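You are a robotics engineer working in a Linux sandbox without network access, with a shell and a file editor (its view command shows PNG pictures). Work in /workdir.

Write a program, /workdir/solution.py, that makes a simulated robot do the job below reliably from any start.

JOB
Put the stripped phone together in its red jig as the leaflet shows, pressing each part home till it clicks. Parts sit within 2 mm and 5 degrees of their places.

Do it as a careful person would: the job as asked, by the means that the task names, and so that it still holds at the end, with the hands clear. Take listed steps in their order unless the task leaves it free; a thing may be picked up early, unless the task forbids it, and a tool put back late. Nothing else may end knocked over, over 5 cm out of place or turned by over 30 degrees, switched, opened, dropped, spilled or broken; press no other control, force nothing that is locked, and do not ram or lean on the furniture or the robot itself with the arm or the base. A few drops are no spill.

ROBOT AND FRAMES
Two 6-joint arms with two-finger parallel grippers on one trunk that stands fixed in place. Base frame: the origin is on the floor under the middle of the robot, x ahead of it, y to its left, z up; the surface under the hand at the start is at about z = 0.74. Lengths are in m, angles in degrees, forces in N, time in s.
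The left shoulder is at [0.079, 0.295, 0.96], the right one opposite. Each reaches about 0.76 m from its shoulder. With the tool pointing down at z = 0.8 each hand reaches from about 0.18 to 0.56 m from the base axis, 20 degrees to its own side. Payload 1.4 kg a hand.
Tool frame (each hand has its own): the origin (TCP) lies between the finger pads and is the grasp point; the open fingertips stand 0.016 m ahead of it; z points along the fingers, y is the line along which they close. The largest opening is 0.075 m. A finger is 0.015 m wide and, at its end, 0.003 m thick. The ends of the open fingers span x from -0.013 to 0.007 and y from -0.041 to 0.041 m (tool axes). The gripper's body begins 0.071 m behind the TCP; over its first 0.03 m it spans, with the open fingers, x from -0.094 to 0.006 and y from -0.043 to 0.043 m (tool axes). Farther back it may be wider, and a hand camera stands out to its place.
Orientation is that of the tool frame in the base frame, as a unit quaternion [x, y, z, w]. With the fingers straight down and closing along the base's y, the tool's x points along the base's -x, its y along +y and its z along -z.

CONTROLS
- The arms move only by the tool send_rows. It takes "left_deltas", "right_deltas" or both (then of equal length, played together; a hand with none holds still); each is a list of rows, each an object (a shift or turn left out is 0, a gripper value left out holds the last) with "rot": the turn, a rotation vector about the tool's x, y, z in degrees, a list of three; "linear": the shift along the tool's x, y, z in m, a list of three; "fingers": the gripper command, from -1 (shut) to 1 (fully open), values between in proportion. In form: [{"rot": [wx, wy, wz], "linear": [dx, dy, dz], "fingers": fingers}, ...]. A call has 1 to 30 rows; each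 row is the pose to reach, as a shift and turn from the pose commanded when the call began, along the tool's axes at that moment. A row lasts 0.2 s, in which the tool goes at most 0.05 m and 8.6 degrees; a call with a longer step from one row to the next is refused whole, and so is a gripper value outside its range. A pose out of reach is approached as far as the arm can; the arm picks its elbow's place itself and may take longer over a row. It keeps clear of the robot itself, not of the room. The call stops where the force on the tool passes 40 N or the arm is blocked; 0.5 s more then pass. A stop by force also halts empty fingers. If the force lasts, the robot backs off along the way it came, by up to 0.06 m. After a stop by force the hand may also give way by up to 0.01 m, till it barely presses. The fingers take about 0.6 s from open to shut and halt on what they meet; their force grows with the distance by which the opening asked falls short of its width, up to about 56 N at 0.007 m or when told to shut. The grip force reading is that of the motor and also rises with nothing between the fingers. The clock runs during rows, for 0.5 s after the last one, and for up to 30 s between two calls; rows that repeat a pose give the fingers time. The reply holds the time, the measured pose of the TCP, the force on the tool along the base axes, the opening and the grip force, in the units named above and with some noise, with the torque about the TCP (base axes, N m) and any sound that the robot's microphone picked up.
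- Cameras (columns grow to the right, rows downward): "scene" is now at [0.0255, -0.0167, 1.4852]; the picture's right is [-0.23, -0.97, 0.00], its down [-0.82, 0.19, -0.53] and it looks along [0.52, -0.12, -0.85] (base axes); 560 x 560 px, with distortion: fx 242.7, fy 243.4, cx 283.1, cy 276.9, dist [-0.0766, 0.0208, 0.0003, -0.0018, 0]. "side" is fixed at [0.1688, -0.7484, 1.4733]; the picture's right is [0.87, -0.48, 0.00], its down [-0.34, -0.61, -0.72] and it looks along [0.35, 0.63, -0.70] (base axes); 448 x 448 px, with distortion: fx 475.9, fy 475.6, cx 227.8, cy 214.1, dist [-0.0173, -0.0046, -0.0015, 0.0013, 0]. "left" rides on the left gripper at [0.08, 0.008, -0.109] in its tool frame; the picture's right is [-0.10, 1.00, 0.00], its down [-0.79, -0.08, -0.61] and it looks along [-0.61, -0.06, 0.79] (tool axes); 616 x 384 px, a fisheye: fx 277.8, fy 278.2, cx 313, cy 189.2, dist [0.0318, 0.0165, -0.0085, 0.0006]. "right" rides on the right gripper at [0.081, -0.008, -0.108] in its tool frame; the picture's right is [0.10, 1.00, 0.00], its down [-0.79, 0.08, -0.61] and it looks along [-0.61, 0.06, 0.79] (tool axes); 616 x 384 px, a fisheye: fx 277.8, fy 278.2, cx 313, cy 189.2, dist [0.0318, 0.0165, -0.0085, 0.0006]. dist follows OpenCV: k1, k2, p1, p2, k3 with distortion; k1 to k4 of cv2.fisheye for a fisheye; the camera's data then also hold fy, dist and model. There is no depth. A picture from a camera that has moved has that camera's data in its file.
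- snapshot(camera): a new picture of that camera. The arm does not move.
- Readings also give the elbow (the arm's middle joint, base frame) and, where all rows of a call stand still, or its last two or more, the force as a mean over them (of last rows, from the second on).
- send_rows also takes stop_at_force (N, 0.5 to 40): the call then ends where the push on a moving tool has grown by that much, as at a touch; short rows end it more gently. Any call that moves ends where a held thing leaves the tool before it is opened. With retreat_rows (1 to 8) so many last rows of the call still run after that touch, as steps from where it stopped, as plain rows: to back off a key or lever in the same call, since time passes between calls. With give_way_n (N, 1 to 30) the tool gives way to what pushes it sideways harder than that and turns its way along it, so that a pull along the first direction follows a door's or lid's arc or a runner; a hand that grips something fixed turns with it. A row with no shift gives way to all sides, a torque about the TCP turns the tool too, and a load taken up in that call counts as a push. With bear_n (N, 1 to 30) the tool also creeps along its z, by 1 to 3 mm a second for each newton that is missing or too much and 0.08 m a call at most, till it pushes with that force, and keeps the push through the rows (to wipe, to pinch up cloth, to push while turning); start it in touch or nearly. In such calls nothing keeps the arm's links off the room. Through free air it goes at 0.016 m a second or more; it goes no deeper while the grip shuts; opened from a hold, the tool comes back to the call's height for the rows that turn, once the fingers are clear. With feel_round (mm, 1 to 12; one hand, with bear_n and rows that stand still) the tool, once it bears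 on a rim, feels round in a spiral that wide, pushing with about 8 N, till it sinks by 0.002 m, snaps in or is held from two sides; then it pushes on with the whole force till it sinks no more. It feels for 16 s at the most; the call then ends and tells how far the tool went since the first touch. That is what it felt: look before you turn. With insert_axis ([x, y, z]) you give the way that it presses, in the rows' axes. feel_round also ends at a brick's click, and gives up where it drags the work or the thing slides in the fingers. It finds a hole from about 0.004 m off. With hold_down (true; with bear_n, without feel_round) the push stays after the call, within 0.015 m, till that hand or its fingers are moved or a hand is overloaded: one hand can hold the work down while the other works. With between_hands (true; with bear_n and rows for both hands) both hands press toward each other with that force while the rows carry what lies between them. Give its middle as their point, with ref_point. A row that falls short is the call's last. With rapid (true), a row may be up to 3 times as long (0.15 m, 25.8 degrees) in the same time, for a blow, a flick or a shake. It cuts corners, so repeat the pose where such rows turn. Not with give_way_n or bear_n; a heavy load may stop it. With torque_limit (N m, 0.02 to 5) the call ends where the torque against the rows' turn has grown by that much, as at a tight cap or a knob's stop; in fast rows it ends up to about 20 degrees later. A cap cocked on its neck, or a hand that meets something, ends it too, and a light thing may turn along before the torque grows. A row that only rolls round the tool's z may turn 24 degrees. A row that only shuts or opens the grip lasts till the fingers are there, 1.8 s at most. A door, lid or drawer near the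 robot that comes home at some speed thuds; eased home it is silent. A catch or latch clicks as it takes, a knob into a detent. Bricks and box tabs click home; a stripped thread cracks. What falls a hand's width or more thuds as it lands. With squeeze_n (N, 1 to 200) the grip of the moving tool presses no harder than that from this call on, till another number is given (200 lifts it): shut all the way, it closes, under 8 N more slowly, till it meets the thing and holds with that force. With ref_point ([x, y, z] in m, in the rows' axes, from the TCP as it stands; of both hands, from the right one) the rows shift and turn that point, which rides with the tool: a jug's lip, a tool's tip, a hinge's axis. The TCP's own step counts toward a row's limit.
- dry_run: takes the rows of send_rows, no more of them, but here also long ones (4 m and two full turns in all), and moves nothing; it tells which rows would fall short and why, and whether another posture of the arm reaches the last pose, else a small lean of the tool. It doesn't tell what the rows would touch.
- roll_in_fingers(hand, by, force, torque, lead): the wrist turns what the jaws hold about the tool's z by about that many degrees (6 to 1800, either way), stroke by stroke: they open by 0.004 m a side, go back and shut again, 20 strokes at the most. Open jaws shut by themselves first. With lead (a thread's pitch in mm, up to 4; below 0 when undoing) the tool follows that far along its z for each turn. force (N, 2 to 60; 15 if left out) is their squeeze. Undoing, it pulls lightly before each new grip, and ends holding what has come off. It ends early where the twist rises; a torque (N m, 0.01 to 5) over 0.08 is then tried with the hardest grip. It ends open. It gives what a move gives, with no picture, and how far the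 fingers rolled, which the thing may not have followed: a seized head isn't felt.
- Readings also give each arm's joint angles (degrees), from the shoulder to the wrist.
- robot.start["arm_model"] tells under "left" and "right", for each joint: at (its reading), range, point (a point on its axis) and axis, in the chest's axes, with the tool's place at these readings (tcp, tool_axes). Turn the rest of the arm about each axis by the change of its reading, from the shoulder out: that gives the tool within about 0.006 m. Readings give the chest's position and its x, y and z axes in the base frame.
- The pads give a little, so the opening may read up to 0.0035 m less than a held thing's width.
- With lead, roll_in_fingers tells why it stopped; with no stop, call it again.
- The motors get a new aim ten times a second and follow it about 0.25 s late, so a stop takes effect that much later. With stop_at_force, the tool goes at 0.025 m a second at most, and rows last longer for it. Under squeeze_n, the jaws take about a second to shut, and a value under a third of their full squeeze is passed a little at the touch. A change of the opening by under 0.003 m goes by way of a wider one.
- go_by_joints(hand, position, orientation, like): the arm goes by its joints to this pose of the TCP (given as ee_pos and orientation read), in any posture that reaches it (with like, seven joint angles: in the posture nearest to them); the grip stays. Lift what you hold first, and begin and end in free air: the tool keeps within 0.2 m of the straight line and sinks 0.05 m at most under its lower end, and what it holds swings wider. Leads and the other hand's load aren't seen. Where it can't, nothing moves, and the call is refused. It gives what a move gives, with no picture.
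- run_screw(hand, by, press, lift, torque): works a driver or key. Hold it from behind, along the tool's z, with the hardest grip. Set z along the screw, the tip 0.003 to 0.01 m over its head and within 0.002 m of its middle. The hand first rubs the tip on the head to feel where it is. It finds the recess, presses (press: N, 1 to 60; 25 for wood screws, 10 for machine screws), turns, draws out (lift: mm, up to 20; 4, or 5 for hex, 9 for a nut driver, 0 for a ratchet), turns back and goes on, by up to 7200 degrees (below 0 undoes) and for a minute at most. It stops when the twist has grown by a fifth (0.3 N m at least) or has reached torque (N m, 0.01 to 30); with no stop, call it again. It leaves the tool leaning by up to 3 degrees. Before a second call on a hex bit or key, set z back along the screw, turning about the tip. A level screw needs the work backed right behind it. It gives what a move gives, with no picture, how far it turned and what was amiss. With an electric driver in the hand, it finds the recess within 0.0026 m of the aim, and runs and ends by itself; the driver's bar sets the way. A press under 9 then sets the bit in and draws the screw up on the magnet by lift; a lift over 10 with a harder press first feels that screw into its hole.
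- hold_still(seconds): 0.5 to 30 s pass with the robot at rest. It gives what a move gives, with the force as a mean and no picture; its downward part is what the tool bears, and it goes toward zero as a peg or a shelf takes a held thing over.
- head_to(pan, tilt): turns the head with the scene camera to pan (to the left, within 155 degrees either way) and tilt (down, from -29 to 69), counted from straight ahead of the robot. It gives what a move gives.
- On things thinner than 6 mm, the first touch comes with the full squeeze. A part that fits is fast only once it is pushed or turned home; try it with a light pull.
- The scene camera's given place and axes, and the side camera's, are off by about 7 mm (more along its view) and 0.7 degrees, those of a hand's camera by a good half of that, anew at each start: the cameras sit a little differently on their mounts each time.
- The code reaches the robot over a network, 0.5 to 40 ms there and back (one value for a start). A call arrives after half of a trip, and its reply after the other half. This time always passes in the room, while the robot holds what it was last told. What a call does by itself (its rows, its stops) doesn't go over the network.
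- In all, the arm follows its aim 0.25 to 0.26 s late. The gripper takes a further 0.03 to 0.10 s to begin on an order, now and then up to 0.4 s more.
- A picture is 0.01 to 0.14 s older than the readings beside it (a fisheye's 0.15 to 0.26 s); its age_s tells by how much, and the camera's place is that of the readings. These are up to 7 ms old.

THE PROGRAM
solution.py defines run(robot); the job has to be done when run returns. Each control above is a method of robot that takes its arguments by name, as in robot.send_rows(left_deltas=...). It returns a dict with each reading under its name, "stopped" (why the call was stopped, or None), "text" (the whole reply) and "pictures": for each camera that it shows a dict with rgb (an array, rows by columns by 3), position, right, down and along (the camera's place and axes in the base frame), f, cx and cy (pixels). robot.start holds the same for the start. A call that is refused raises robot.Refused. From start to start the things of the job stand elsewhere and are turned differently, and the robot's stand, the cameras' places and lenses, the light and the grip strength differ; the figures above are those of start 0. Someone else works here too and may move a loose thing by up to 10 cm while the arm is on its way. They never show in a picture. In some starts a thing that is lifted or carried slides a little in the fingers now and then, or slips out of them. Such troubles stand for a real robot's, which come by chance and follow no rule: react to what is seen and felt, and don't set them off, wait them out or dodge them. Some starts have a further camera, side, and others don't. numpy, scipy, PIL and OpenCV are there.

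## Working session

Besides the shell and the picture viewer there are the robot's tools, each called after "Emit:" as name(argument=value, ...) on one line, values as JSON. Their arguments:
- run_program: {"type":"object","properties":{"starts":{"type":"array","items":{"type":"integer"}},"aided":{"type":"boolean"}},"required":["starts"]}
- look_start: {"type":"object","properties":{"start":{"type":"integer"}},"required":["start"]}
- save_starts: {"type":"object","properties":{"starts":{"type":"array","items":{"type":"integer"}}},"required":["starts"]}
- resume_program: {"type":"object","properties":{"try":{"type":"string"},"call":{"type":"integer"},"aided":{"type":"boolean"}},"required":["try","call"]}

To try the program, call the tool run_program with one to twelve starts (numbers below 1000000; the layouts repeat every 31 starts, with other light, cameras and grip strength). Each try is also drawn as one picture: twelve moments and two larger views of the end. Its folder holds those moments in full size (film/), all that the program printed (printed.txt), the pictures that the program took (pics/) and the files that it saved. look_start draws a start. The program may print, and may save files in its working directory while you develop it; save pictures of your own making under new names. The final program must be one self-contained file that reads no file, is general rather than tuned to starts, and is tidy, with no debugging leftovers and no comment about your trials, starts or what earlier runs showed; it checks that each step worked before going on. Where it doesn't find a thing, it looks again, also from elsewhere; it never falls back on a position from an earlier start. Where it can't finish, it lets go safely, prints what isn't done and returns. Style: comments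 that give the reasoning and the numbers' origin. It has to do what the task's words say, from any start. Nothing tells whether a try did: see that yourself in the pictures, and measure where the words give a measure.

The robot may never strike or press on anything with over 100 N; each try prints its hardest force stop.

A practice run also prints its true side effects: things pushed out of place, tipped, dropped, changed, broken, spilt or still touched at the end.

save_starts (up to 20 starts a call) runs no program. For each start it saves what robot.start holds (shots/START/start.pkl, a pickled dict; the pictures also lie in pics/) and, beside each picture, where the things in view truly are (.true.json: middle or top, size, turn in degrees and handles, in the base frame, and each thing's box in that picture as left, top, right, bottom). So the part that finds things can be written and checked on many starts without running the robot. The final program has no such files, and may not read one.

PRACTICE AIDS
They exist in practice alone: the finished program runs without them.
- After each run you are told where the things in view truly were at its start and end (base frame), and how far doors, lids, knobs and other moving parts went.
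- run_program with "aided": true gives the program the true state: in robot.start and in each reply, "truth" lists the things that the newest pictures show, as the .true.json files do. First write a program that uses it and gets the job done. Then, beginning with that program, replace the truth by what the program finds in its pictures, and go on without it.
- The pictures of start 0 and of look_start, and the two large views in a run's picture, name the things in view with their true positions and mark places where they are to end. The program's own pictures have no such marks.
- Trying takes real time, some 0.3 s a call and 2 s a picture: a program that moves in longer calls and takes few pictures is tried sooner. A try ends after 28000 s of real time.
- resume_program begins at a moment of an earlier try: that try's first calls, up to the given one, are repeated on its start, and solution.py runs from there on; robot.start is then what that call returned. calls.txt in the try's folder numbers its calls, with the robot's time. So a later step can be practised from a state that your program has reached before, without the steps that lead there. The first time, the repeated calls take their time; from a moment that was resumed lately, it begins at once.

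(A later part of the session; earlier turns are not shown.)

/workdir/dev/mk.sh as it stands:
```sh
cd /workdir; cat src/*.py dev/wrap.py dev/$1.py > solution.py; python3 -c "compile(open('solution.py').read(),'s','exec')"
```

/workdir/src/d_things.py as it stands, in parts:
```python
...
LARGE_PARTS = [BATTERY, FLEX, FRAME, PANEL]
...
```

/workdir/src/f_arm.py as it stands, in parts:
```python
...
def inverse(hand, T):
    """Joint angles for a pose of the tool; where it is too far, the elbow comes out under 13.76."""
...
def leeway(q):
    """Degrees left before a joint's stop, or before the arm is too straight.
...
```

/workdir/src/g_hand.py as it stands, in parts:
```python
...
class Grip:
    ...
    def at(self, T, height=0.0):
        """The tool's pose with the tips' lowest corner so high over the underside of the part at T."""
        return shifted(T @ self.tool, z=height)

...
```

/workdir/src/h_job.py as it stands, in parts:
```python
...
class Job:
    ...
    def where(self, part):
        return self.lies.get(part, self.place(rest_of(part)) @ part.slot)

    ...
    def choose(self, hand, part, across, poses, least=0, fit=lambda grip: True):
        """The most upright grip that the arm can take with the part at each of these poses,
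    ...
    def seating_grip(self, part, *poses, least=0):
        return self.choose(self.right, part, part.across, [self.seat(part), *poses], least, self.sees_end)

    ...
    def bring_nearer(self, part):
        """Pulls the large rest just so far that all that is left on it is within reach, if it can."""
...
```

```bash
cd /workdir; cat src/d_things.py src/e_plate.py src/a_geo.py; cat dev/plan.py
```

```text
# ---------------------------------------------------------------- the things

class Piece:
    """A rounded block of a thing, from height low to high; a mere marking if these are equal."""

    def __init__(self, paint, size, low, high, at=(0, 0), r=0.0):
        self.paint, self.size, self.low, self.high = paint, size, low, high
        self.outline = outline(*size, r, *at)


def disc(paint, across, low, high, at=(0, 0)):
    return Piece(paint, (across, across), low, high, at, across / 2)


class Thing:
    """Pieces from the bottom up, round an origin under the middle of the first."""

    def __init__(self, name, pieces, symmetry=360, glossy=False):
        self.name, self.pieces, self.symmetry, self.glossy = name, pieces, symmetry, glossy
        self.size, self.top = np.array(pieces[0].size, float), pieces[0].high
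        self.height = max(piece.high for piece in pieces)
        self.radius = norm(pieces[0].outline, axis=1).max()
        self.faces, self.paints = [], []
        for piece in pieces:
            if piece.low < piece.high:
                self.faces.append(at_height(piece.outline, piece.low, piece.high))
                self.paints.append(None)
            self.faces.append(at_height(piece.outline, piece.high))
            self.paints.append(piece.paint)


class Part(Thing):
    def __init__(self, name, slot, seat, across, pieces, tips=-2.2, push=(0, 0), **looks):
        super().__init__(name, pieces, **looks)
        self.slot, self.seat, self.across = flat(*slot, POSTS), flat(*seat), across
        self.tips, self.push = tips, flat(*push, 0)


class Plate(Thing):
    def __init__(self, name, pieces, foot, tint, edge, fall, lighter):
        super().__init__(name, pieces)
        self.foot, self.fall, self.lighter = foot, fall, lighter
        self.tint, self.edge = np.array(tint, float), np.array(edge, float)


POSTS, CHASSIS, PROUD = 13.0, 12.0, 2.0
SILVER, BLACK, DARK = (122, 121, 123), (32, 31, 32), (46, 45, 46)
MACRO = Part("macro camera", (62, -62), (-39.9, -17.8, 10), "xy", [
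    Piece((115, 90, 38), (8.6, 8.6), 0, 2.8), disc((20, 20, 22), 6.2, 2.8, 3.7),
    disc((24, 34, 75), 3.0, 3.7, 3.7)], symmetry=90)
CAMERA = Part("main camera", (0, -62), (-55.9, -17.8, 10), "y", [
    Piece(SILVER, (11.5, 11.5), 0, 3.4), disc((40, 40, 42), 9.4, 3.4, 4.6), disc((26, 40, 85), 3.8, 4.6, 4.6)],
    symmetry=90)
BOARD = Part("main board", (-62, -8), (-44.8, 7.9, 10), "x", [
    Piece((48, 80, 54), (35.8, 33.8), 0, 1.6), Piece((42, 42, 40), (18.6, 20.7), 2.4, 2.4, (-5.7, 3.8)),
    Piece(SILVER, (8.5, 11.6), 2.3, 2.3, (11.5, 9)), Piece(DARK, (4, 9.2), 2.3, 2.3, (14.4, -11.1))])
SHIELD = Part("copper shield", (62, 56), (-50.6, 11.7, 11.8), "xy", [
    Piece((118, 75, 45), (18, 20), 0, 2.2)], symmetry=180)
SPEAKER = Part("loudspeaker", (-62, 56), (53.9, 16.6, 10), "x", [
    Piece(DARK, (17.6, 16.8), 0, 4), Piece(SILVER, (13, 10), 4, 4), Piece(DARK, (9.6, 6.6), 4, 4)], symmetry=180)
CHARGER = Part("charging board", (62, -8), (53.7, -3.6, 10), "x", [
    Piece((42, 68, 112), (18, 18.8), 0, 1.6), Piece(DARK, (3.8, 8.9), 2.5, 2.5, (-5.3, 0.4)),
    Piece(SILVER, (6, 7.8), 1.6, 2.9, (5.6, 0))])
MOTOR = Part("vibration motor", (-62, -62), (53.8, -20.3, 10), "x", [
    disc((128, 120, 122), 9.9, 0, 2.7), disc((130, 45, 40), 7.3, 2.7, 2.7)], symmetry=0)
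BATTERY = Part("battery", (-52, -92), (8.9, 0, 10), "y", [
    Piece((136, 130, 128), (64.4, 46.6), 0, 4.5, r=1.4), Piece((132, 99, 43), (5.1, 45.4), 4.5, 4.5, (-29.1, 0))],
    tips=1.0)
FLEX = Part("flex strip", (54, -92), (9, -3.2, 12.5), "y", [
    Piece((112, 62, 30), (82, 8.1), 2.4, 2.4), Piece((85, 55, 30), (4, 9), 2.4, 2.4, (-38.8, 0)),
    Piece((85, 55, 30), (4, 9), 2.4, 2.4, (38.8, 0))], tips=-0.3, symmetry=180, glossy=True)
COVER = Part("board cover", (0, 54), (-44.8, 0, 10), "y", [
    Piece(BLACK, (37, 54.8), 0, 6, r=2.6), Piece(SILVER, (4.6, 4.6), 6, 6, (-10.9, 20.9)),
    Piece((40, 39, 40), (16.1, 12), 6, 6, (3.1, 7.9)), disc(None, 9.3, 6, 6, (-11.1, -17.9)),
    disc(None, 7, 6, 6, (4.8, -17.7))], tips=2.5)
FRAME = Part("inner frame", (0, -4), (0, 0, 10), "y", [
    Piece((107, 109, 113), (134.6, 61.4), 0, 6.6, r=7.4), Piece(None, (108.4, 56.7), 6.6, 6.6, (-10.9, 0), 4),
    Piece((135, 133, 130), (4.7, 4.7), 6.6, 6.6, (54.4, -20))], tips=2.5, push=(53, 0))
PANEL = Part("back panel", (0, 92), (0, 0, 16.5), "y", [
    Piece((83, 81, 84), (134.6, 61.4), 0, 1.5, r=7.4), disc(None, 8.7, 1.5, 1.5, (-55.5, -17.8)),
    disc(None, 6.7, 1.5, 1.5, (-39.8, -17.9))], tips=-2.5)
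BEZEL = Part("lens bezel", (0, -8), (-48, -17.8, 17.5), "xy", [
    Piece((122, 124, 128), (30, 14.9), 0, 1.2, r=6.1), disc((17, 17, 21), 7.5, 1.5, 1.5, (-8, 0)),
    disc((17, 17, 21), 7.5, 1.5, 1.5, (8, 0))], symmetry=180)
ORDER = [MACRO, CAMERA, BOARD, SHIELD, SPEAKER, CHARGER, MOTOR, BATTERY, FLEX, COVER, FRAME, PANEL, BEZEL]
LARGE_PARTS = [BATTERY, FLEX, FRAME, PANEL]
HANDLE = Part("battery post", (-52, -92), (0, 0, 0), "xy", [Piece(None, (50, 32), -8.7, 0)], tips=-5.0)


def rest(name, size, parts):
    pieces = [Piece((114, 126, 133), size, 0, 4.3)]
    pieces += [Piece(p.pieces[0].paint, p.size, 4.3, 4.3, p.slot[:2, 3]) for p in parts
               if p.radius > 10 and p is not FRAME]
    return Plate(name, pieces, 4.3, (-1, 0, 1), (-0.5, 0, 1), 0.147, 1.4)


SMALL = rest("small rest", (183.3, 189.3), [p for p in ORDER if p not in LARGE_PARTS])
LARGE = rest("large rest", (203.4, 261.3), LARGE_PARTS)
JIG = Plate("jig", [Piece((110, 48, 37), (181.4, 105.5), 0, 8), Piece((100, 101, 103), (136, 62), 8, 8, r=7.4),
                    Piece((42, 42, 44), (65.2, 47.4), 8, 8, (8.9, 0))], 0, (1, -1, 0), (1, -1, 0), 0.8, 0.66)


# ---------------------------------------------------------------- plates as landmarks

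def find_edges(view, plate, T, reach):
    """Where the plate's rim crosses short lines across it: model points, pixels, their normals."""
    eye = inv(T)[:3, 3]
    points, outward = [], []
    for axis in (0, 1):
        for side in (-1, 1):
            run = np.arange(5, plate.size[1 - axis] - 4, 3.0) - plate.size[1 - axis] / 2
            P = np.zeros((len(run), 3))
            P[:, axis], P[:, 1 - axis] = side * plate.size[axis] / 2, run
            # On the sides that face the camera the colour ends at the plate's foot.
            P[:, 2] = plate.foot if side * eye[axis] > plate.size[axis] / 2 else plate.top
            points.append(P)
            outward.append(np.tile(side * np.eye(3)[axis], (len(run), 1)))
    P, out = np.vstack(points), np.vstack(outward)
    uv = view.project(carry(T, P))
    along = view.project(carry(T, P + np.cross(out, (0, 0, 0.1)))) - uv
    along /= norm(along, axis=1, keepdims=True) + 1e-9
    n = along[:, ::-1] * (1, -1)
    n *= np.sign(np.sum(n * (view.project(carry(T, P + 0.1 * out)) - uv), 1))[:, None]
    s = np.arange(-reach - 3, reach + 7.1, 0.5)
    line = uv[:, None] + s[:, None] * n[:, None]
    taken = [view.sample(line + k * along[:, None]) for k in (-1, 0, 1)]
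    colour, free = np.mean([t[0] for t in taken], 0), np.all([t[1] for t in taken], 0)
    # From 3 pixels inside to 7 outside, past the plate's side, the tint must fall to plain grey.
    light = colour.mean(-1) + 10
    tint = colour @ plate.tint / light
    inner, here, outer = np.s_[:, :-20], np.s_[:, 6:-14], np.s_[:, 20:]
    likely = (free[inner] & free[here] & free[outer]
              & (abs((tint[inner] - tint[outer]) / plate.fall - 1) < 0.55)
              & (abs(np.log(light[inner] / light[outer] / plate.lighter)) < 0.7))
    if likely.any():
        # From the bench to the cream leaflet it falls as much, but doesn't begin as high.
        likely &= abs(tint[inner] - np.median(tint[inner][likely])) < 0.5 * plate.fall
    steep = -gaussian_filter1d(colour @ plate.edge, 1.8, axis=1, order=1)[here]
    peak = np.pad((steep[:, 1:-1] >= steep[:, :-2]) & (steep[:, 1:-1] >= steep[:, 2:]), ((0, 0), (1, 1)))
    worth = steep * peak * likely / (plate.fall * light[inner])
    k, i = np.clip(worth.argmax(1), 1, steep.shape[1] - 2), np.arange(len(P))
    a, b, c = steep[i, k - 1], steep[i, k], steep[i, k + 1]
    place = s[k + 6] + 0.25 * (a - c) / np.minimum(a - 2 * b + c, -1e-9)
    good = worth[i, k] > 0.04
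    return P[good], (uv + place[:, None] * n)[good], n[good], np.sum(free[:, 2 * reach] & free[:, 2 * reach + 20])


def fit_plate(view, plate, T0, prior, start=None):
    """Refines the plate's pose T0 in the camera's frame; prior is the covariance of a step from it.

    Gives the pose and its covariance, or None if the rim isn't where it should be.
    """
    weight = np.linalg.inv(prior)
    x = np.zeros(6) if start is None else unstep(inv(T0) @ start)
    for reach in (16, 10, 6, 3, 2):
        P, uv, n, in_sight = find_edges(view, plate, T0 @ step(x), reach)
        if len(P) < 20:
            return None

        def miss(x):
            return np.sum((view.project(carry(T0 @ step(x), P)) - uv) * n, 1)
        J = slopes(miss, x)
        for scale in (0.5, 0.3, 0.2, 0.15, 0.15):
            r = miss(x)
            # Neighbouring points share their errors, so each counts as uncertain by 0.6 pixels.
            w = 1 / (1 + (r / (scale * reach)) ** 2) / max(0.6, 0.3 * reach) ** 2
            H = J.T @ (w[:, None] * J) + weight
            x = x - np.linalg.solve(H, J.T @ (w * r) + weight @ x)
    close = np.sum(abs(miss(x)) < 0.8)
    if close < max(20, 0.5 * in_sight):
        return None
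    return T0 @ step(x), np.linalg.inv(H), close


def bench_grey(view, plate, T):
    """The colour of the bench round a plate, or None if too little of it shows."""
    ring = np.vstack([along_edges(at_height(outline(*(plate.size + gap)), 0), 40) for gap in (30, 60)])
    colour, free = view.sample(view.project(carry(T, ring))[None])
    return np.median(colour[free], 0) if free.sum() > 40 else None


import re
from itertools import product

import cv2
import numpy as np
from scipy.ndimage import gaussian_filter1d
from scipy.spatial.transform import Rotation
from scipy.special import ndtr

# ---------------------------------------------------------------- geometry

TABLE = 740.0                       # height of the bench, from the task sheet
DOWN = np.diag([-1.0, 1.0, -1.0])   # tool axes with the fingers straight down
DEG = np.pi / 180
norm = np.linalg.norm


def turn(axis, angle):
    """Rotation about base axis 0, 1 or 2."""
    c, s = np.cos(angle * DEG), np.sin(angle * DEG)
    i, j = (axis + 1) % 3, (axis + 2) % 3
    R = np.eye(3)
    R[i, i], R[i, j], R[j, i], R[j, j] = c, -s, s, c
    return R


def pose(R=None, p=(0, 0, 0)):
    T = np.eye(4)
    if R is not None:
        T[:3, :3] = R
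    T[:3, 3] = p
    return T


def flat(x, y, z, yaw=0.0):
    """Pose of something that lies level."""
    return pose(turn(2, yaw), (x, y, z))


def inv(T):
    return pose(T[:3, :3].T, -T[:3, :3].T @ T[:3, 3])


def carry(T, points):
    return np.asarray(points, float) @ T[:3, :3].T + T[:3, 3]


def step(x):
    """Pose from a shift and a rotation vector."""
    return pose(Rotation.from_rotvec(np.asarray(x[3:], float) * DEG).as_matrix(), x[:3])


def unstep(T):
    return np.r_[T[:3, 3], Rotation.from_matrix(T[:3, :3]).as_rotvec() / DEG]


def shifted(T, x=0.0, y=0.0, z=0.0):
    return pose(p=(x, y, z)) @ T


def yaw_of(T):
    return np.arctan2(T[1, 0], T[0, 0]) / DEG


def wrap(angle, period=360.0):
    return (angle + period / 2) % period - period / 2


def slopes(f, x, h=1e-3):
    """Jacobian of f at x by forward differences."""
    f0 = f(x)
    return np.stack([(f(x + h * e) - f0) / h for e in np.eye(len(x))], -1)


def outline(a, b, r=0.0, x=0.0, y=0.0):
    """Corners of an a by b rectangle round (x, y), rounded with radius r."""
    n = 5 if r else 1
    t = (np.arange(4)[:, None] + (np.arange(n) + 0.5) / n).ravel() * np.pi / 2
    d = np.c_[np.cos(t), np.sin(t)]
    return np.sign(d) * (a / 2 - r, b / 2 - r) + 1.008 * r * d + (x, y)


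def at_height(xy, *heights):
    return np.vstack([np.c_[xy, np.full(len(xy), float(z))] for z in heights])


exec(open('/workdir/dev/L.py').read())
sys.path.insert(0,'dev'); import lay
def note(*a): pass
class Fake:
    def __init__(s,k): s.start=pickle.load(open(f'/workdir/shots/{k}/start.pkl','rb'))
JIGS={2:(528,-190),5:(478,-90),13:(478,-90),18:(478,-90),21:(478,-90),25:(578,-140)}
for s in map(int,sys.argv[1:]) if sys.argv[1:] else range(31):
    L,_=lay.layout(s); t0=time.time()
    job=Job(Fake(s)); K=job.reckoning; job.right.picture=job.robot.start['pictures']['right']
    jig=JIGS[s] if L['jig'] is None else L['jig']*1e3
    K.put(SMALL.name,flat(*L['small'][0]*1e3,740,L['small'][1]),(1,1)); K.put(LARGE.name,flat(*L['large'][0]*1e3,740,L['large'][1]),(1,1)); K.put(JIG.name,flat(*jig,740,-90),(1,1))
    r=[]
    def pull(pl,T):
        g=job.choose(job.right,HANDLE,'xy',[U@HANDLE.slot for U in (job.place(pl),T)])
        r.append('PULL %s %s'%((T-job.place(pl))[:2,3].round(),g)); K.put(pl.name,T,(1,1))
    job.pull=pull
    for p in ORDER:
        if p in LARGE_PARTS:
            g=job.seating_grip(p,job.where(p))
            if g is None and p in (FRAME,PANEL):
                try: job.bring_nearer(p)
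                except Setback as e: r.append(str(e))
                g=job.seating_grip(p,job.where(p))
            r.append(f'{p.name[:3]}{g and (g.heading,g.lean,g.along)}')
        else:
            g=job.seating_grip(p); a=job.choose(job.left,p,'xy',[job.where(p)])
            r.append(f'{p.name[:6]}{a and a.lean}{g and (g.heading,g.lean)}')
    print(s,job.left.calibrated and job.right.calibrated,np.array(jig),' '.join(r).replace(', ',','),round(time.time()-t0))
```

```bash
cd /workdir; python3 - <<'E'
s=open('dev/plan.py').read()
a=s.index("        if p in LARGE_PARTS:"); b=s.index("        else:\n            g=job.seating_grip(p); a=")
s=s[:a]+'''        if p in LARGE_PARTS:
            for k in range(3):
                if p in LARGE_PARTS[1:] and not job.seating_grip(p,job.where(p),least=8):
                    if not job.bring_nearer(p): r.append('NOPULL'); break
            g=job.seating_grip(p,job.where(p))
            r.append(f'{p.name[:3]}{g and (g.heading,g.lean,g.along,round(leeway(inverse("right",g.at(job.where(p))))))}')
'''+s[b:]
s=s.replace("r.append(f'{p.name[:6]}{a and a.lean}{g and (g.heading,g.lean)}')","pass")
s=s.replace("g=job.seating_grip(p); a=job.choose(job.left,p,'xy',[job.where(p)])","pass")
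open('dev/plan.py','w').write(s)
E
sh dev/mk.sh e7; time python3 dev/plan.py 2>&1 | tail -40
```

```text
0 True [ 478. -140.] bat(180,-4,10,16) fle(0,-20,-20,19) inn(180,-12,20,15) PULL [-50.   0.] Grip(90,0,0) bac(0,0,-20,18) 5
1 True [478. -90.] bat(180,0,0,29) fle(180,0,-10,18) inn(180,-4,0,39) bac(180,0,-10,20) 3
2 True [ 528 -190] bat(0,0,0,25) fle(180,0,0,21) inn(0,-4,0,29) PULL [-60.  20.] Grip(90,0,0) bac(0,-4,0,23) 4
3 True [478. -90.] bat(180,0,0,38) fle(180,0,0,28) inn(180,-4,0,32) PULL [-50.   0.] Grip(90,0,0) bac(180,-4,0,20) 4
4 True [ 478. -140.] bat(0,-12,10,16) fle(0,-20,-10,33) inn(0,-24,0,27) bac(180,-8,20,16) 4
5 True [478 -90] bat(180,0,0,13) fle(0,-24,-10,22) inn(180,-4,20,13) bac(180,-4,10,14) 4
6 True [478. -90.] bat(180,0,0,34) fle(180,0,-10,25) inn(180,0,0,33) PULL [-40.   0.] Grip(90,0,0) bac(180,-4,0,21) 3
7 True [ 528. -140.] bat(180,0,0,15) fle(0,-20,-10,29) inn(0,-20,0,24) bac(180,0,0,13) 4
8 True [ 478. -140.] bat(0,-12,10,36) fle(0,-16,-10,16) inn(0,-8,20,20) bac(0,0,-20,10) 3
9 True [ 478. -240.] bat(0,0,0,24) fle(180,0,-10,20) inn(0,0,0,30) PULL [-50.  20.] Grip(90,0,0) bac(180,-4,0,21) 4
10 True [ 478. -140.] bat(0,-12,10,32) fle(0,-20,-10,23) inn(0,-20,0,19) bac(180,-12,20,14) 4
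11 True [ 478. -140.] bat(180,0,0,23) fle(180,-12,0,16) inn(180,0,0,20) bac(180,-4,0,12) 3
12 True [ 478. -140.] bat(180,0,0,37) fle(180,0,-10,38) inn(180,0,0,25) PULL [-60.   0.] Grip(90,0,0) bac(180,4,-20,24) 4
13 True [478 -90] bat(0,-24,20,26) fle(0,-20,-10,16) inn(0,-12,30,15) bac(180,-8,10,8) 4
14 True [ 578. -140.] bat(0,-20,20,14) fle(0,-24,-10,26) inn(0,-24,-10,19) PULL [-100.   20.] Grip(90,0,0) bac(180,36,-10,50) 5
15 True [ 478. -190.] bat(0,0,0,38) fle(0,0,-20,22) inn(0,0,-20,16) bac(0,24,-20,10) 3
16 True [478. -40.] bat(180,0,10,7) fle(0,-24,0,15) inn(180,0,10,4) bac(180,-4,-10,7) 3
17 True [ 578. -140.] bat(0,-16,10,14) fle(0,-20,-10,29) inn(0,-24,0,24) PULL [-80.  20.] Grip(90,0,0) bac(180,36,-10,48) 4
18 True [478 -90] bat(180,0,0,26) fle(180,-12,-10,14) inn(180,0,0,19) PULL [-90.   0.] Grip(90,0,0) bac(180,-4,0,22) 4
19 True [ 478. -140.] bat(180,0,0,15) fle(0,-16,-10,18) inn(180,-12,10,16) PULL [-80.   0.] Grip(90,0,0) bac(0,0,-10,11) 4
20 True [ 528. -140.] bat(180,0,0,28) fle(180,-4,-10,14) PULL [-130.  -40.] Grip(90,0,0) inn(0,-8,20,23) bac(0,0,-10,10) 5
21 True [478 -90] bat(180,-4,10,16) fle(0,-24,-10,18) inn(180,-4,20,12) bac(180,-8,0,13) 4
22 True [ 478. -140.] bat(180,4,0,37) fle(180,0,-10,28) inn(180,0,0,33) PULL [-40.  20.] Grip(90,0,0) bac(180,0,0,19) 3
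23 True [ 478. -140.] bat(0,-12,10,18) fle(0,-20,-10,31) inn(0,-24,0,25) bac(180,-8,30,15) 4
24 True [ 478. -190.] bat(0,0,0,27) fle(0,-8,-20,39) inn(0,-4,0,33) bac(180,-12,0,18) 4
25 True [ 578 -140] bat(0,-8,0,10) PULL [-200.    0.] Grip(90,12,0) fle(0,-20,-10,24) inn(0,-20,0,20) PULL [-10.   0.] Grip(90,0,0) bac(0,-16,0,13) 7
26 True [528. -90.] bat(180,12,0,28) fle(180,8,-10,21) inn(180,12,-10,36) bac(180,24,-10,19) 2
27 True [ 478. -190.] bat(0,0,0,21) fle(180,0,-10,23) inn(180,0,0,31) PULL [-40.   0.] Grip(90,0,0) bac(0,-4,0,21) 3
28 True [ 478. -140.] bat(0,-12,10,29) fle(0,-8,-20,20) inn(0,-4,0,17) PULL [-30.   0.] Grip(90,0,0) bac(0,0,-20,15) 4
29 True [ 478. -140.] bat(0,-24,10,16) fle(0,-20,-10,27) inn(180,-4,0,25) bac(180,-4,0,25) 4
30 True [ 478. -140.] bat(0,-16,0,36) fle(0,-16,-10,19) inn(0,-12,20,21) bac(0,-4,10,17) 4
real	2m0.983s
user	1m54.372s
sys	0m0.796s
```

Emit:
run_program(starts=[14,25,20,3,6,17,1,4,16,26], aided=true)

```text
start 14: the program ran to its end; ended at 293 s after 148 calls; force stops 0; side effects: none; picture: runs/023_start14/film.png
truly, at the start (base frame, m): main camera middle [0.446, 0.053, 0.755], turned -74.0 degrees; green main board middle [0.481, 0.127, 0.755], turned -74.0 degrees; copper shield middle [0.576, 0.025, 0.754], turned -74.0 degrees; vibration motor middle [0.429, 0.113, 0.755], turned -74.0 degrees; blue charging board middle [0.514, 0.008, 0.754], turned -74.0 degrees; black loudspeaker middle [0.543, 0.144, 0.755], turned -74.0 degrees; white phone battery middle [0.519, -0.308, 0.755], turned -116.0 degrees; orange flex strip middle [0.471, -0.403, 0.754], turned -116.0 degrees; black board cover middle [0.557, 0.084, 0.756], turned -74.0 degrees; silver inner frame middle [0.574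, -0.394, 0.756], turned -116.0 degrees; grey back panel middle [0.66, -0.437, 0.754], turned -116.0 degrees; twin lens bezel middle [0.498, 0.068, 0.754], turned -74.0 degrees; bare chassis middle [0.578, -0.14, 0.75], turned -90.0 degrees; small parts rest middle [0.505, 0.07, 0.746], turned -74.0 degrees; large parts rest middle [0.578, -0.396, 0.746], turned -116.0 degrees
truly, at the end (base frame, m): main camera middle [0.313, 0.014, 0.742], turned 177.0 degrees; macro camera middle [0.56, -0.1, 0.753], turned -90.0 degrees; green main board middle [0.481, 0.127, 0.755], turned -75.0 degrees; copper shield middle [0.576, 0.025, 0.754], turned -75.0 degrees; vibration motor middle [0.429, 0.113, 0.755], turned -75.0 degrees; blue charging board middle [0.514, 0.008, 0.754], turned -75.0 degrees; black loudspeaker middle [0.543, 0.144, 0.755], turned -75.0 degrees; white phone battery middle [0.519, -0.308, 0.755], turned -116.0 degrees; orange flex strip middle [0.471, -0.403, 0.754], turned -116.0 degrees; black board cover middle [0.557, 0.084, 0.756], turned -75.0 degrees; silver inner frame middle [0.574, -0.394, 0.756], turned -116.0 degrees; grey back panel middle [0.66, -0.437, 0.754], turned -116.0 degrees; twin lens bezel middle [0.498, 0.068, 0.754], turned -75.0 degrees; orange plug middle [0.479, 0.523, 0.745], turned -90.0 degrees; large parts rest middle [0.578, -0.396, 0.746], turned -116.0 degrees; bare chassis middle [0.578, -0.14, 0.75], turned -90.0 degrees
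Setback: the main camera isn't there.
Setback: the right arm stopped: out of reach.
Setback: the right arm stopped: out of reach.
Setback: the right arm stopped: out of reach.
Setback: the right arm stopped: out of reach.
Setback: the right arm stopped: out of reach.
Setback: the right arm stopped: out of reach.
Setback: the right arm stopped: out of reach.
Setback: the right arm stopped: out of reach.
Setback: the right arm stopped: out of reach.
Setback: the right arm stopped: out of reach.
Setback: the right arm stopped: out of reach.
Setback: the right arm stopped: out of reach.
Setback: the right arm stopped: out of reach.
Setback: the right arm stopped: out of reach.
Not fitted: main camera, main board, copper shield, loudspeaker, charging board, vibration motor, battery, flex strip, board cover, inner frame, back panel, lens bezel

start 25: the program ran to its end; ended at 404 s after 175 calls; force stops 0; side effects: none; picture: runs/023_start25/film.png
truly, at the start (base frame, m): main camera middle [0.465, 0.055, 0.755], turned -60.0 degrees; green main board middle [0.481, 0.136, 0.755], turned -60.0 degrees; copper shield middle [0.598, 0.06, 0.754], turned -60.0 degrees; blue charging board middle [0.543, 0.028, 0.754], turned -60.0 degrees; black loudspeaker middle [0.536, 0.168, 0.755], turned -60.0 degrees; white phone battery middle [0.582, -0.336, 0.755], turned -99.0 degrees; orange flex strip middle [0.566, -0.441, 0.754], turned -99.0 degrees; black board cover middle [0.565, 0.113, 0.756], turned -60.0 degrees; silver inner frame middle [0.661, -0.401, 0.756], turned -99.0 degrees; grey back panel middle [0.756, -0.415, 0.754], turned -99.0 degrees; twin lens bezel middle [0.512, 0.082, 0.754], turned -60.0 degrees; small parts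 rest middle [0.519, 0.086, 0.746], turned -60.0 degrees; large parts rest middle [0.665, -0.401, 0.746], turned -99.0 degrees
truly, at the end (base frame, m): main camera middle [0.56, -0.084, 0.753], turned -92.0 degrees; macro camera middle [0.56, -0.1, 0.753], turned -90.0 degrees; green main board middle [0.29, -0.101, 0.742], turned -89.0 degrees; copper shield middle [0.598, 0.06, 0.754], turned -60.0 degrees; vibration motor middle [0.434, 0.109, 0.755], turned -60.0 degrees; blue charging board middle [0.543, 0.029, 0.754], turned -60.0 degrees; black loudspeaker middle [0.536, 0.168, 0.755], turned -60.0 degrees; white phone battery middle [0.582, -0.336, 0.755], turned -99.0 degrees; orange flex strip middle [0.566, -0.441, 0.754], turned -99.0 degrees; black board cover middle [0.566, 0.113, 0.756], turned -60.0 degrees; silver inner frame middle [0.661, -0.401, 0.756], turned -99.0 degrees; grey back panel middle [0.756, -0.415, 0.754], turned -99.0 degrees; twin lens bezel middle [0.512, 0.082, 0.754], turned -60.0 degrees; orange plug middle [0.479, 0.523, 0.745], turned -90.0 degrees; small parts rest middle [0.519, 0.086, 0.746], turned -60.0 degrees; bare chassis middle [0.578, -0.14, 0.75], turned -90.0 degrees
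Setback: the main board isn't there.
Setback: the right arm stopped: out of reach.
Setback: the right arm stopped: out of reach.
Setback: the right arm stopped: out of reach.
Setback: the right arm stopped: out of reach.
Setback: the right arm stopped: out of reach.
Setback: the right arm stopped: out of reach.
Setback: the right arm stopped: out of reach.
Setback: the right arm stopped: out of reach.
Setback: the right arm stopped: out of reach.
Setback: the right arm stopped: out of reach.
Setback: the right arm stopped: out of reach.
Setback: the right arm stopped: out of reach.
Setback: the right arm stopped: out of reach.
Setback: the right arm stopped: out of reach.
Not fitted: main board, copper shield, loudspeaker, charging board, vibration motor, battery, flex strip, board cover, inner frame, back panel, lens bezel

start 20: the program ran to its end; ended at 1020 s after 398 calls; force stops 0; side effects: none; picture: runs/023_start20/film.png
truly, at the start (base frame, m): main camera middle [0.439, 0.156, 0.755], turned -112.0 degrees; macro camera middle [0.415, 0.099, 0.755], turned -112.0 degrees; green main board middle [0.512, 0.193, 0.755], turned -112.0 degrees; copper shield middle [0.524, 0.054, 0.754], turned -112.0 degrees; vibration motor middle [0.462, 0.214, 0.755], turned -112.0 degrees; blue charging board middle [0.465, 0.078, 0.754], turned -112.0 degrees; black loudspeaker middle [0.571, 0.169, 0.755], turned -112.0 degrees; white phone battery middle [0.512, -0.301, 0.755], turned -88.0 degrees; orange flex strip middle [0.515, -0.407, 0.754], turned -88.0 degrees; black board cover middle [0.546, 0.112, 0.756], turned -112.0 degrees; silver inner frame middle [0.601, -0.351, 0.756], turned -88.0 degrees; grey back panel middle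 [0.697, -0.348, 0.754], turned -88.0 degrees; twin lens bezel middle [0.489, 0.136, 0.754], turned -112.0 degrees; bare chassis middle [0.528, -0.14, 0.75], turned -90.0 degrees; small parts rest middle [0.496, 0.133, 0.746], turned -112.0 degrees; large parts rest middle [0.605, -0.35, 0.746], turned -88.0 degrees
truly, at the end (base frame, m): main camera middle [0.51, -0.084, 0.753], turned -89.0 degrees; macro camera middle [0.51, -0.1, 0.753], turned -90.0 degrees; green main board middle [0.536, -0.095, 0.752], turned -90.0 degrees; copper shield middle [0.54, -0.089, 0.754], turned -90.0 degrees; vibration motor middle [0.508, -0.194, 0.752], turned -90.0 degrees; blue charging board middle [0.525, -0.194, 0.752], turned -89.0 degrees; black loudspeaker middle [0.545, -0.194, 0.753], turned -90.0 degrees; white phone battery middle [0.528, -0.149, 0.753], turned -90.0 degrees; orange flex strip middle [0.525, -0.149, 0.754], turned -90.0 degrees; black board cover middle [0.528, -0.095, 0.754], turned -90.0 degrees; silver inner frame middle [0.528, -0.14, 0.754], turned -90.0 degrees; grey back panel middle [0.528, -0.14, 0.758], turned -90.0 degrees; twin lens bezel middle [0.51, -0.092, 0.76], turned -90.0 degrees; orange plug middle [0.429, 0.523, 0.745], turned -90.0 degrees; small parts rest middle [0.496, 0.133, 0.746], turned -112.0 degrees; large parts rest middle [0.591, -0.353, 0.746], turned -88.0 degrees
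All parts have clicked home.

start 3: the program ran to its end; ended at 1114 s after 449 calls; force stops 0; side effects: none; picture: runs/023_start3/film.png
truly, at the start (base frame, m): main camera middle [0.463, 0.225, 0.755], turned -120.0 degrees; green main board middle [0.541, 0.252, 0.755], turned -120.0 degrees; copper shield middle [0.535, 0.113, 0.754], turned -120.0 degrees; blue charging board middle [0.479, 0.144, 0.754], turned -120.0 degrees; black loudspeaker middle [0.596, 0.22, 0.755], turned -120.0 degrees; white phone battery middle [0.435, -0.279, 0.755], turned -100.0 degrees; orange flex strip middle [0.417, -0.383, 0.754], turned -100.0 degrees; black board cover middle [0.564, 0.167, 0.756], turned -120.0 degrees; silver inner frame middle [0.513, -0.345, 0.756], turned -100.0 degrees; grey back panel middle [0.607, -0.361, 0.754], turned -100.0 degrees; twin lens bezel middle [0.51, 0.198, 0.754], turned -120.0 degrees; bare chassis middle [0.478, -0.09, 0.75], turned -90.0 degrees; small parts rest middle [0.517, 0.194, 0.746], turned -120.0 degrees
truly, at the end (base frame, m): green main board middle [0.486, -0.045, 0.752], turned -90.0 degrees; copper shield middle [0.49, -0.039, 0.754], turned -90.0 degrees; blue charging board middle [0.474, -0.144, 0.752], turned -90.0 degrees; black loudspeaker middle [0.495, -0.144, 0.753], turned -88.0 degrees; white phone battery middle [0.478, -0.099, 0.753], turned -89.0 degrees; orange flex strip middle [0.475, -0.099, 0.754], turned -90.0 degrees; black board cover middle [0.478, -0.045, 0.754], turned -90.0 degrees; silver inner frame middle [0.478, -0.09, 0.754], turned -90.0 degrees; grey back panel middle [0.478, -0.09, 0.758], turned -90.0 degrees; twin lens bezel middle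 [0.46, -0.042, 0.76], turned -90.0 degrees; large parts rest middle [0.498, -0.348, 0.746], turned -107.0 degrees; small parts rest middle [0.517, 0.194, 0.746], turned -120.0 degrees; orange plug middle [0.379, 0.573, 0.745], turned -90.0 degrees; bare chassis middle [0.478, -0.09, 0.75], turned -90.0 degrees; microscope head middle [0.51, -0.67, 0.818], turned -90.0 degrees
All parts have clicked home.

start 6: the program ran to its end; ended at 1016 s after 410 calls; force stops 0; side effects: none; picture: runs/023_start6/film.png
truly, at the start (base frame, m): main camera middle [0.47, 0.137, 0.755], turned -77.0 degrees; green main board middle [0.508, 0.21, 0.755], turned -77.0 degrees; copper shield middle [0.599, 0.103, 0.754], turned -77.0 degrees; blue charging board middle [0.536, 0.089, 0.754], turned -77.0 degrees; black loudspeaker middle [0.571, 0.224, 0.755], turned -77.0 degrees; white phone battery middle [0.423, -0.271, 0.755], turned -98.0 degrees; orange flex strip middle [0.407, -0.376, 0.754], turned -98.0 degrees; black board cover middle [0.583, 0.163, 0.756], turned -77.0 degrees; silver inner frame middle [0.502, -0.336, 0.756], turned -98.0 degrees; grey back panel middle [0.597, -0.35, 0.754], turned -98.0 degrees; twin lens bezel middle [0.522, 0.149, 0.754], turned -77.0 degrees; bare chassis middle [0.478, -0.09, 0.75], turned -90.0 degrees; small parts rest middle [0.53, 0.151, 0.746], turned -77.0 degrees; large parts rest middle [0.506, -0.336, 0.746], turned -98.0 degrees
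truly, at the end (base frame, m): main camera middle [0.46, -0.034, 0.753], turned -90.0 degrees; green main board middle [0.486, -0.045, 0.752], turned -91.0 degrees; copper shield middle [0.49, -0.039, 0.754], turned -90.0 degrees; blue charging board middle [0.475, -0.144, 0.752], turned -89.0 degrees; black loudspeaker middle [0.495, -0.144, 0.753], turned -89.0 degrees; white phone battery middle [0.478, -0.099, 0.753], turned -90.0 degrees; orange flex strip middle [0.475, -0.099, 0.754], turned -90.0 degrees; black board cover middle [0.478, -0.045, 0.754], turned -90.0 degrees; silver inner frame middle [0.478, -0.09, 0.754], turned -89.0 degrees; grey back panel middle [0.478, -0.09, 0.758], turned -90.0 degrees; twin lens bezel middle [0.46, -0.042, 0.76], turned -90.0 degrees; large parts rest middle [0.493, -0.336, 0.746], turned -98.0 degrees; orange plug middle [0.379, 0.573, 0.745], turned -90.0 degrees; small parts rest middle [0.53, 0.151, 0.746], turned -77.0 degrees; bare chassis middle [0.478, -0.09, 0.75], turned -90.0 degrees; microscope head middle [0.51, -0.67, 0.818], turned -90.0 degrees
Setback: the charging board isn't there.
All parts have clicked home.

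start 17: the program ran to its end; ended at 1085 s after 417 calls; force stops 0; side effects: none; picture: runs/023_start17/film.png
truly, at the start (base frame, m): main camera middle [0.459, 0.048, 0.755], turned -69.0 degrees; green main board middle [0.488, 0.125, 0.755], turned -69.0 degrees; copper shield middle [0.591, 0.032, 0.754], turned -69.0 degrees; blue charging board middle [0.532, 0.009, 0.754], turned -69.0 degrees; black loudspeaker middle [0.547, 0.148, 0.755], turned -69.0 degrees; white phone battery middle [0.492, -0.294, 0.755], turned -112.0 degrees; orange flex strip middle [0.452, -0.392, 0.754], turned -112.0 degrees; black board cover middle [0.568, 0.089, 0.756], turned -69.0 degrees; silver inner frame middle [0.554, -0.375, 0.756], turned -112.0 degrees; grey back panel middle [0.642, -0.412, 0.754], turned -112.0 degrees; twin lens bezel middle [0.51, 0.067, 0.754], turned -69.0 degrees; small parts rest middle [0.517, 0.07, 0.746], turned -69.0 degrees; bare chassis middle [0.578, -0.14, 0.75], turned -90.0 degrees
truly, at the end (base frame, m): main camera middle [0.56, -0.084, 0.753], turned -90.0 degrees; green main board middle [0.586, -0.095, 0.752], turned -90.0 degrees; copper shield middle [0.59, -0.089, 0.754], turned -90.0 degrees; blue charging board middle [0.574, -0.194, 0.752], turned -90.0 degrees; black loudspeaker middle [0.595, -0.194, 0.753], turned -90.0 degrees; white phone battery middle [0.578, -0.149, 0.753], turned -90.0 degrees; orange flex strip middle [0.575, -0.149, 0.754], turned -90.0 degrees; black board cover middle [0.578, -0.095, 0.754], turned -89.0 degrees; silver inner frame middle [0.578, -0.14, 0.754], turned -90.0 degrees; grey back panel middle [0.578, -0.14, 0.758], turned -90.0 degrees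; twin lens bezel middle [0.56, -0.092, 0.76], turned -90.0 degrees; large parts rest middle [0.545, -0.377, 0.746], turned -115.0 degrees; orange plug middle [0.479, 0.523, 0.745], turned -90.0 degrees; bare chassis middle [0.578, -0.14, 0.75], turned -90.0 degrees; small parts rest middle [0.517, 0.07, 0.746], turned -69.0 degrees
All parts have clicked home.

start 1: the program ran to its end; ended at 908 s after 357 calls; force stops 0; side effects: none; picture: runs/023_start1/film.png
truly, at the start (base frame, m): main camera middle [0.372, 0.195, 0.755], turned -111.0 degrees; macro camera middle [0.35, 0.137, 0.755], turned -111.0 degrees; green main board middle [0.445, 0.233, 0.755], turned -111.0 degrees; copper shield middle [0.46, 0.094, 0.754], turned -111.0 degrees; vibration motor middle [0.395, 0.253, 0.755], turned -111.0 degrees; blue charging board middle [0.4, 0.117, 0.754], turned -111.0 degrees; black loudspeaker middle [0.505, 0.21, 0.755], turned -111.0 degrees; white phone battery middle [0.393, -0.245, 0.755], turned -102.0 degrees; orange flex strip middle [0.371, -0.349, 0.754], turned -102.0 degrees; black board cover middle [0.48, 0.153, 0.756], turned -111.0 degrees; silver inner frame middle [0.468, -0.314, 0.756], turned -102.0 degrees; grey back panel middle [0.562, -0.333, 0.754], turned -102.0 degrees; twin lens bezel middle [0.423, 0.175, 0.754], turned -111.0 degrees; small parts rest middle [0.43, 0.172, 0.746], turned -111.0 degrees; bare chassis middle [0.478, -0.09, 0.75], turned -90.0 degrees; orange plug middle [0.379, 0.573, 0.745], turned -90.0 degrees
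truly, at the end (base frame, m): green main board middle [0.486, -0.045, 0.752], turned -91.0 degrees; copper shield middle [0.49, -0.039, 0.754], turned -89.0 degrees; blue charging board middle [0.475, -0.144, 0.752], turned -90.0 degrees; black loudspeaker middle [0.495, -0.144, 0.753], turned -90.0 degrees; white phone battery middle [0.478, -0.099, 0.753], turned -90.0 degrees; orange flex strip middle [0.475, -0.099, 0.754], turned -90.0 degrees; black board cover middle [0.478, -0.045, 0.754], turned -90.0 degrees; silver inner frame middle [0.478, -0.09, 0.754], turned -90.0 degrees; grey back panel middle [0.478, -0.09, 0.758], turned -90.0 degrees; twin lens bezel middle [0.46, -0.042, 0.76], turned -90.0 degrees; large parts rest middle [0.472, -0.315, 0.746], turned -102.0 degrees; small parts rest middle [0.43, 0.172, 0.746], turned -111.0 degrees; orange plug middle [0.379, 0.573, 0.745], turned -90.0 degrees; bare chassis middle [0.478, -0.09, 0.75], turned -90.0 degrees; microscope head middle [0.51, -0.67, 0.818], turned -90.0 degrees
All parts have clicked home.

start 4: the program ran to its end; ended at 880 s after 337 calls; force stops 0; side effects: none; picture: runs/023_start4/film.png
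truly, at the start (base frame, m): main camera middle [0.406, 0.071, 0.755], turned -60.0 degrees; green main board middle [0.422, 0.152, 0.755], turned -60.0 degrees; copper shield middle [0.54, 0.077, 0.754], turned -60.0 degrees; vibration motor middle [0.375, 0.124, 0.755], turned -60.0 degrees; blue charging board middle [0.484, 0.045, 0.754], turned -60.0 degrees; black loudspeaker middle [0.477, 0.184, 0.755], turned -60.0 degrees; white phone battery middle [0.313, -0.355, 0.755], turned -81.0 degrees; orange flex strip middle [0.329, -0.46, 0.754], turned -81.0 degrees; black board cover middle [0.507, 0.129, 0.756], turned -60.0 degrees; silver inner frame middle [0.408, -0.393, 0.756], turned -81.0 degrees; grey back panel middle [0.503, -0.379, 0.754], turned -81.0 degrees; twin lens bezel middle [0.453, 0.098, 0.754], turned -60.0 degrees; bare chassis middle [0.478, -0.14, 0.75], turned -90.0 degrees; small parts rest middle [0.46, 0.102, 0.746], turned -60.0 degrees; large parts rest middle [0.412, -0.392, 0.746], turned -81.0 degrees; orange plug middle [0.379, 0.523, 0.745], turned -90.0 degrees
truly, at the end (base frame, m): main camera middle [0.46, -0.084, 0.753], turned -90.0 degrees; macro camera middle [0.46, -0.1, 0.753], turned -90.0 degrees; green main board middle [0.486, -0.095, 0.752], turned -90.0 degrees; copper shield middle [0.49, -0.089, 0.754], turned -90.0 degrees; vibration motor middle [0.457, -0.194, 0.752], turned -90.0 degrees; blue charging board middle [0.474, -0.194, 0.752], turned -90.0 degrees; black loudspeaker middle [0.495, -0.194, 0.753], turned -90.0 degrees; white phone battery middle [0.342, -0.338, 0.752], turned -85.0 degrees; orange flex strip middle [0.329, -0.459, 0.754], turned -81.0 degrees; black board cover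 middle [0.506, 0.13, 0.756], turned -60.0 degrees; silver inner frame middle [0.396, -0.376, 0.757], turned -68.0 degrees; grey back panel middle [0.503, -0.378, 0.754], turned -81.0 degrees; twin lens bezel middle [0.453, 0.098, 0.754], turned -60.0 degrees; large parts rest middle [0.412, -0.392, 0.746], turned -81.0 degrees; bare chassis middle [0.478, -0.14, 0.75], turned -90.0 degrees; orange plug middle [0.379, 0.523, 0.745], turned -90.0 degrees
Setback: the right arm stopped: stopped in row 11 (right hand): the held thing left the tool; the commanded pose is now the measured one.
Setback: the battery isn't there.
Setback: the fingers missed the battery.
Setback: the fingers missed the battery.
Setback: the fingers missed the battery.
Setback: the battery slipped.
Setback: the fingers missed the battery.
Setback: the fingers missed the battery.
Not fitted: battery, flex strip, board cover, inner frame, back panel, lens bezel

start 16: the program ran to its end; ended at 1095 s after 442 calls; force stops 0; side effects: none; picture: runs/023_start16/film.png
truly, at the start (base frame, m): main camera middle [0.457, 0.213, 0.755], turned -96.0 degrees; macro camera middle [0.451, 0.152, 0.755], turned -96.0 degrees; green main board middle [0.518, 0.269, 0.755], turned -96.0 degrees; copper shield middle [0.568, 0.139, 0.754], turned -96.0 degrees; vibration motor middle [0.464, 0.275, 0.755], turned -96.0 degrees; blue charging board middle [0.505, 0.146, 0.754], turned -96.0 degrees; black loudspeaker middle [0.581, 0.262, 0.755], turned -96.0 degrees; white phone battery middle [0.374, -0.295, 0.755], turned -63.0 degrees; orange flex strip middle [0.422, -0.39, 0.754], turned -63.0 degrees; black board cover middle [0.573, 0.201, 0.756], turned -96.0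 degrees; silver inner frame middle [0.476, -0.302, 0.756], turned -63.0 degrees; grey back panel middle [0.562, -0.259, 0.754], turned -63.0 degrees; twin lens bezel middle [0.511, 0.208, 0.754], turned -96.0 degrees; bare chassis middle [0.478, -0.04, 0.75], turned -90.0 degrees; small parts rest middle [0.519, 0.207, 0.746], turned -96.0 degrees; large parts rest middle [0.48, -0.3, 0.746], turned -63.0 degrees
truly, at the end (base frame, m): main camera middle [0.46, 0.016, 0.753], turned -90.0 degrees; macro camera middle [0.46, 0.0, 0.753], turned -90.0 degrees; green main board middle [0.486, 0.005, 0.752], turned -90.0 degrees; copper shield middle [0.49, 0.011, 0.754], turned -89.0 degrees; vibration motor middle [0.457, -0.094, 0.752], turned -90.0 degrees; blue charging board middle [0.474, -0.094, 0.752], turned -90.0 degrees; black loudspeaker middle [0.495, -0.094, 0.753], turned -90.0 degrees; white phone battery middle [0.478, -0.049, 0.753], turned -90.0 degrees; orange flex strip middle [0.475, -0.049, 0.754], turned -89.0 degrees; black board cover middle [0.478, 0.005, 0.754], turned -90.0 degrees; silver inner frame middle [0.478, -0.04, 0.754], turned -90.0 degrees; grey back panel middle [0.478, -0.04, 0.758], turned -90.0 degrees; twin lens bezel middle [0.46, 0.008, 0.76], turned -90.0 degrees; large parts rest middle [0.48, -0.3, 0.746], turned -63.0 degrees; small parts rest middle [0.519, 0.207, 0.746], turned -96.0 degrees; orange plug middle [0.379, 0.623, 0.745], turned -90.0 degrees
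All parts have clicked home.

start 26: the program ran to its end; ended at 996 s after 397 calls; force stops 0; side effects: none; picture: runs/023_start26/film.png
truly, at the start (base frame, m): main camera middle [0.439, 0.133, 0.755], turned -82.0 degrees; macro camera middle [0.448, 0.071, 0.755], turned -82.0 degrees; green main board middle [0.484, 0.201, 0.755], turned -82.0 degrees; copper shield middle [0.565, 0.087, 0.754], turned -82.0 degrees; vibration motor middle [0.431, 0.194, 0.755], turned -82.0 degrees; blue charging board middle [0.501, 0.079, 0.754], turned -82.0 degrees; black loudspeaker middle [0.548, 0.21, 0.755], turned -82.0 degrees; white phone battery middle [0.416, -0.29, 0.755], turned -111.0 degrees; orange flex strip middle [0.377, -0.388, 0.754], turned -111.0 degrees; black board cover middle [0.554, 0.149, 0.756], turned -82.0 degrees; silver inner frame middle [0.479, -0.37, 0.756], turned -111.0 degrees; grey back panel middle [0.568, -0.405, 0.754], turned -111.0 degrees; twin lens bezel middle [0.493, 0.14, 0.754], turned -82.0 degrees; bare chassis middle [0.528, -0.09, 0.75], turned -90.0 degrees; small parts rest middle [0.501, 0.141, 0.746], turned -82.0 degrees; large parts rest middle [0.483, -0.372, 0.746], turned -111.0 degrees
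truly, at the end (base frame, m): main camera middle [0.51, -0.034, 0.753], turned -90.0 degrees; macro camera middle [0.51, -0.05, 0.753], turned -90.0 degrees; green main board middle [0.536, -0.045, 0.752], turned -90.0 degrees; copper shield middle [0.54, -0.039, 0.754], turned -90.0 degrees; vibration motor middle [0.507, -0.144, 0.752], turned -91.0 degrees; blue charging board middle [0.524, -0.144, 0.752], turned -90.0 degrees; black loudspeaker middle [0.545, -0.144, 0.753], turned -90.0 degrees; black board cover middle [0.528, -0.045, 0.754], turned -90.0 degrees; silver inner frame middle [0.528, -0.09, 0.754], turned -90.0 degrees; grey back panel middle [0.528, -0.09, 0.758], turned -90.0 degrees; twin lens bezel middle [0.51, -0.042, 0.76], turned -90.0 degrees; large parts rest middle [0.483, -0.372, 0.746], turned -111.0 degrees; small parts rest middle [0.501, 0.141, 0.746], turned -82.0 degrees; orange plug middle [0.429, 0.573, 0.745], turned -90.0 degrees; bare chassis middle [0.528, -0.09, 0.75], turned -90.0 degrees; microscope head middle [0.56, -0.67, 0.818], turned -90.0 degrees
Setback: the fingers missed the back panel.
All parts have clicked home.
```

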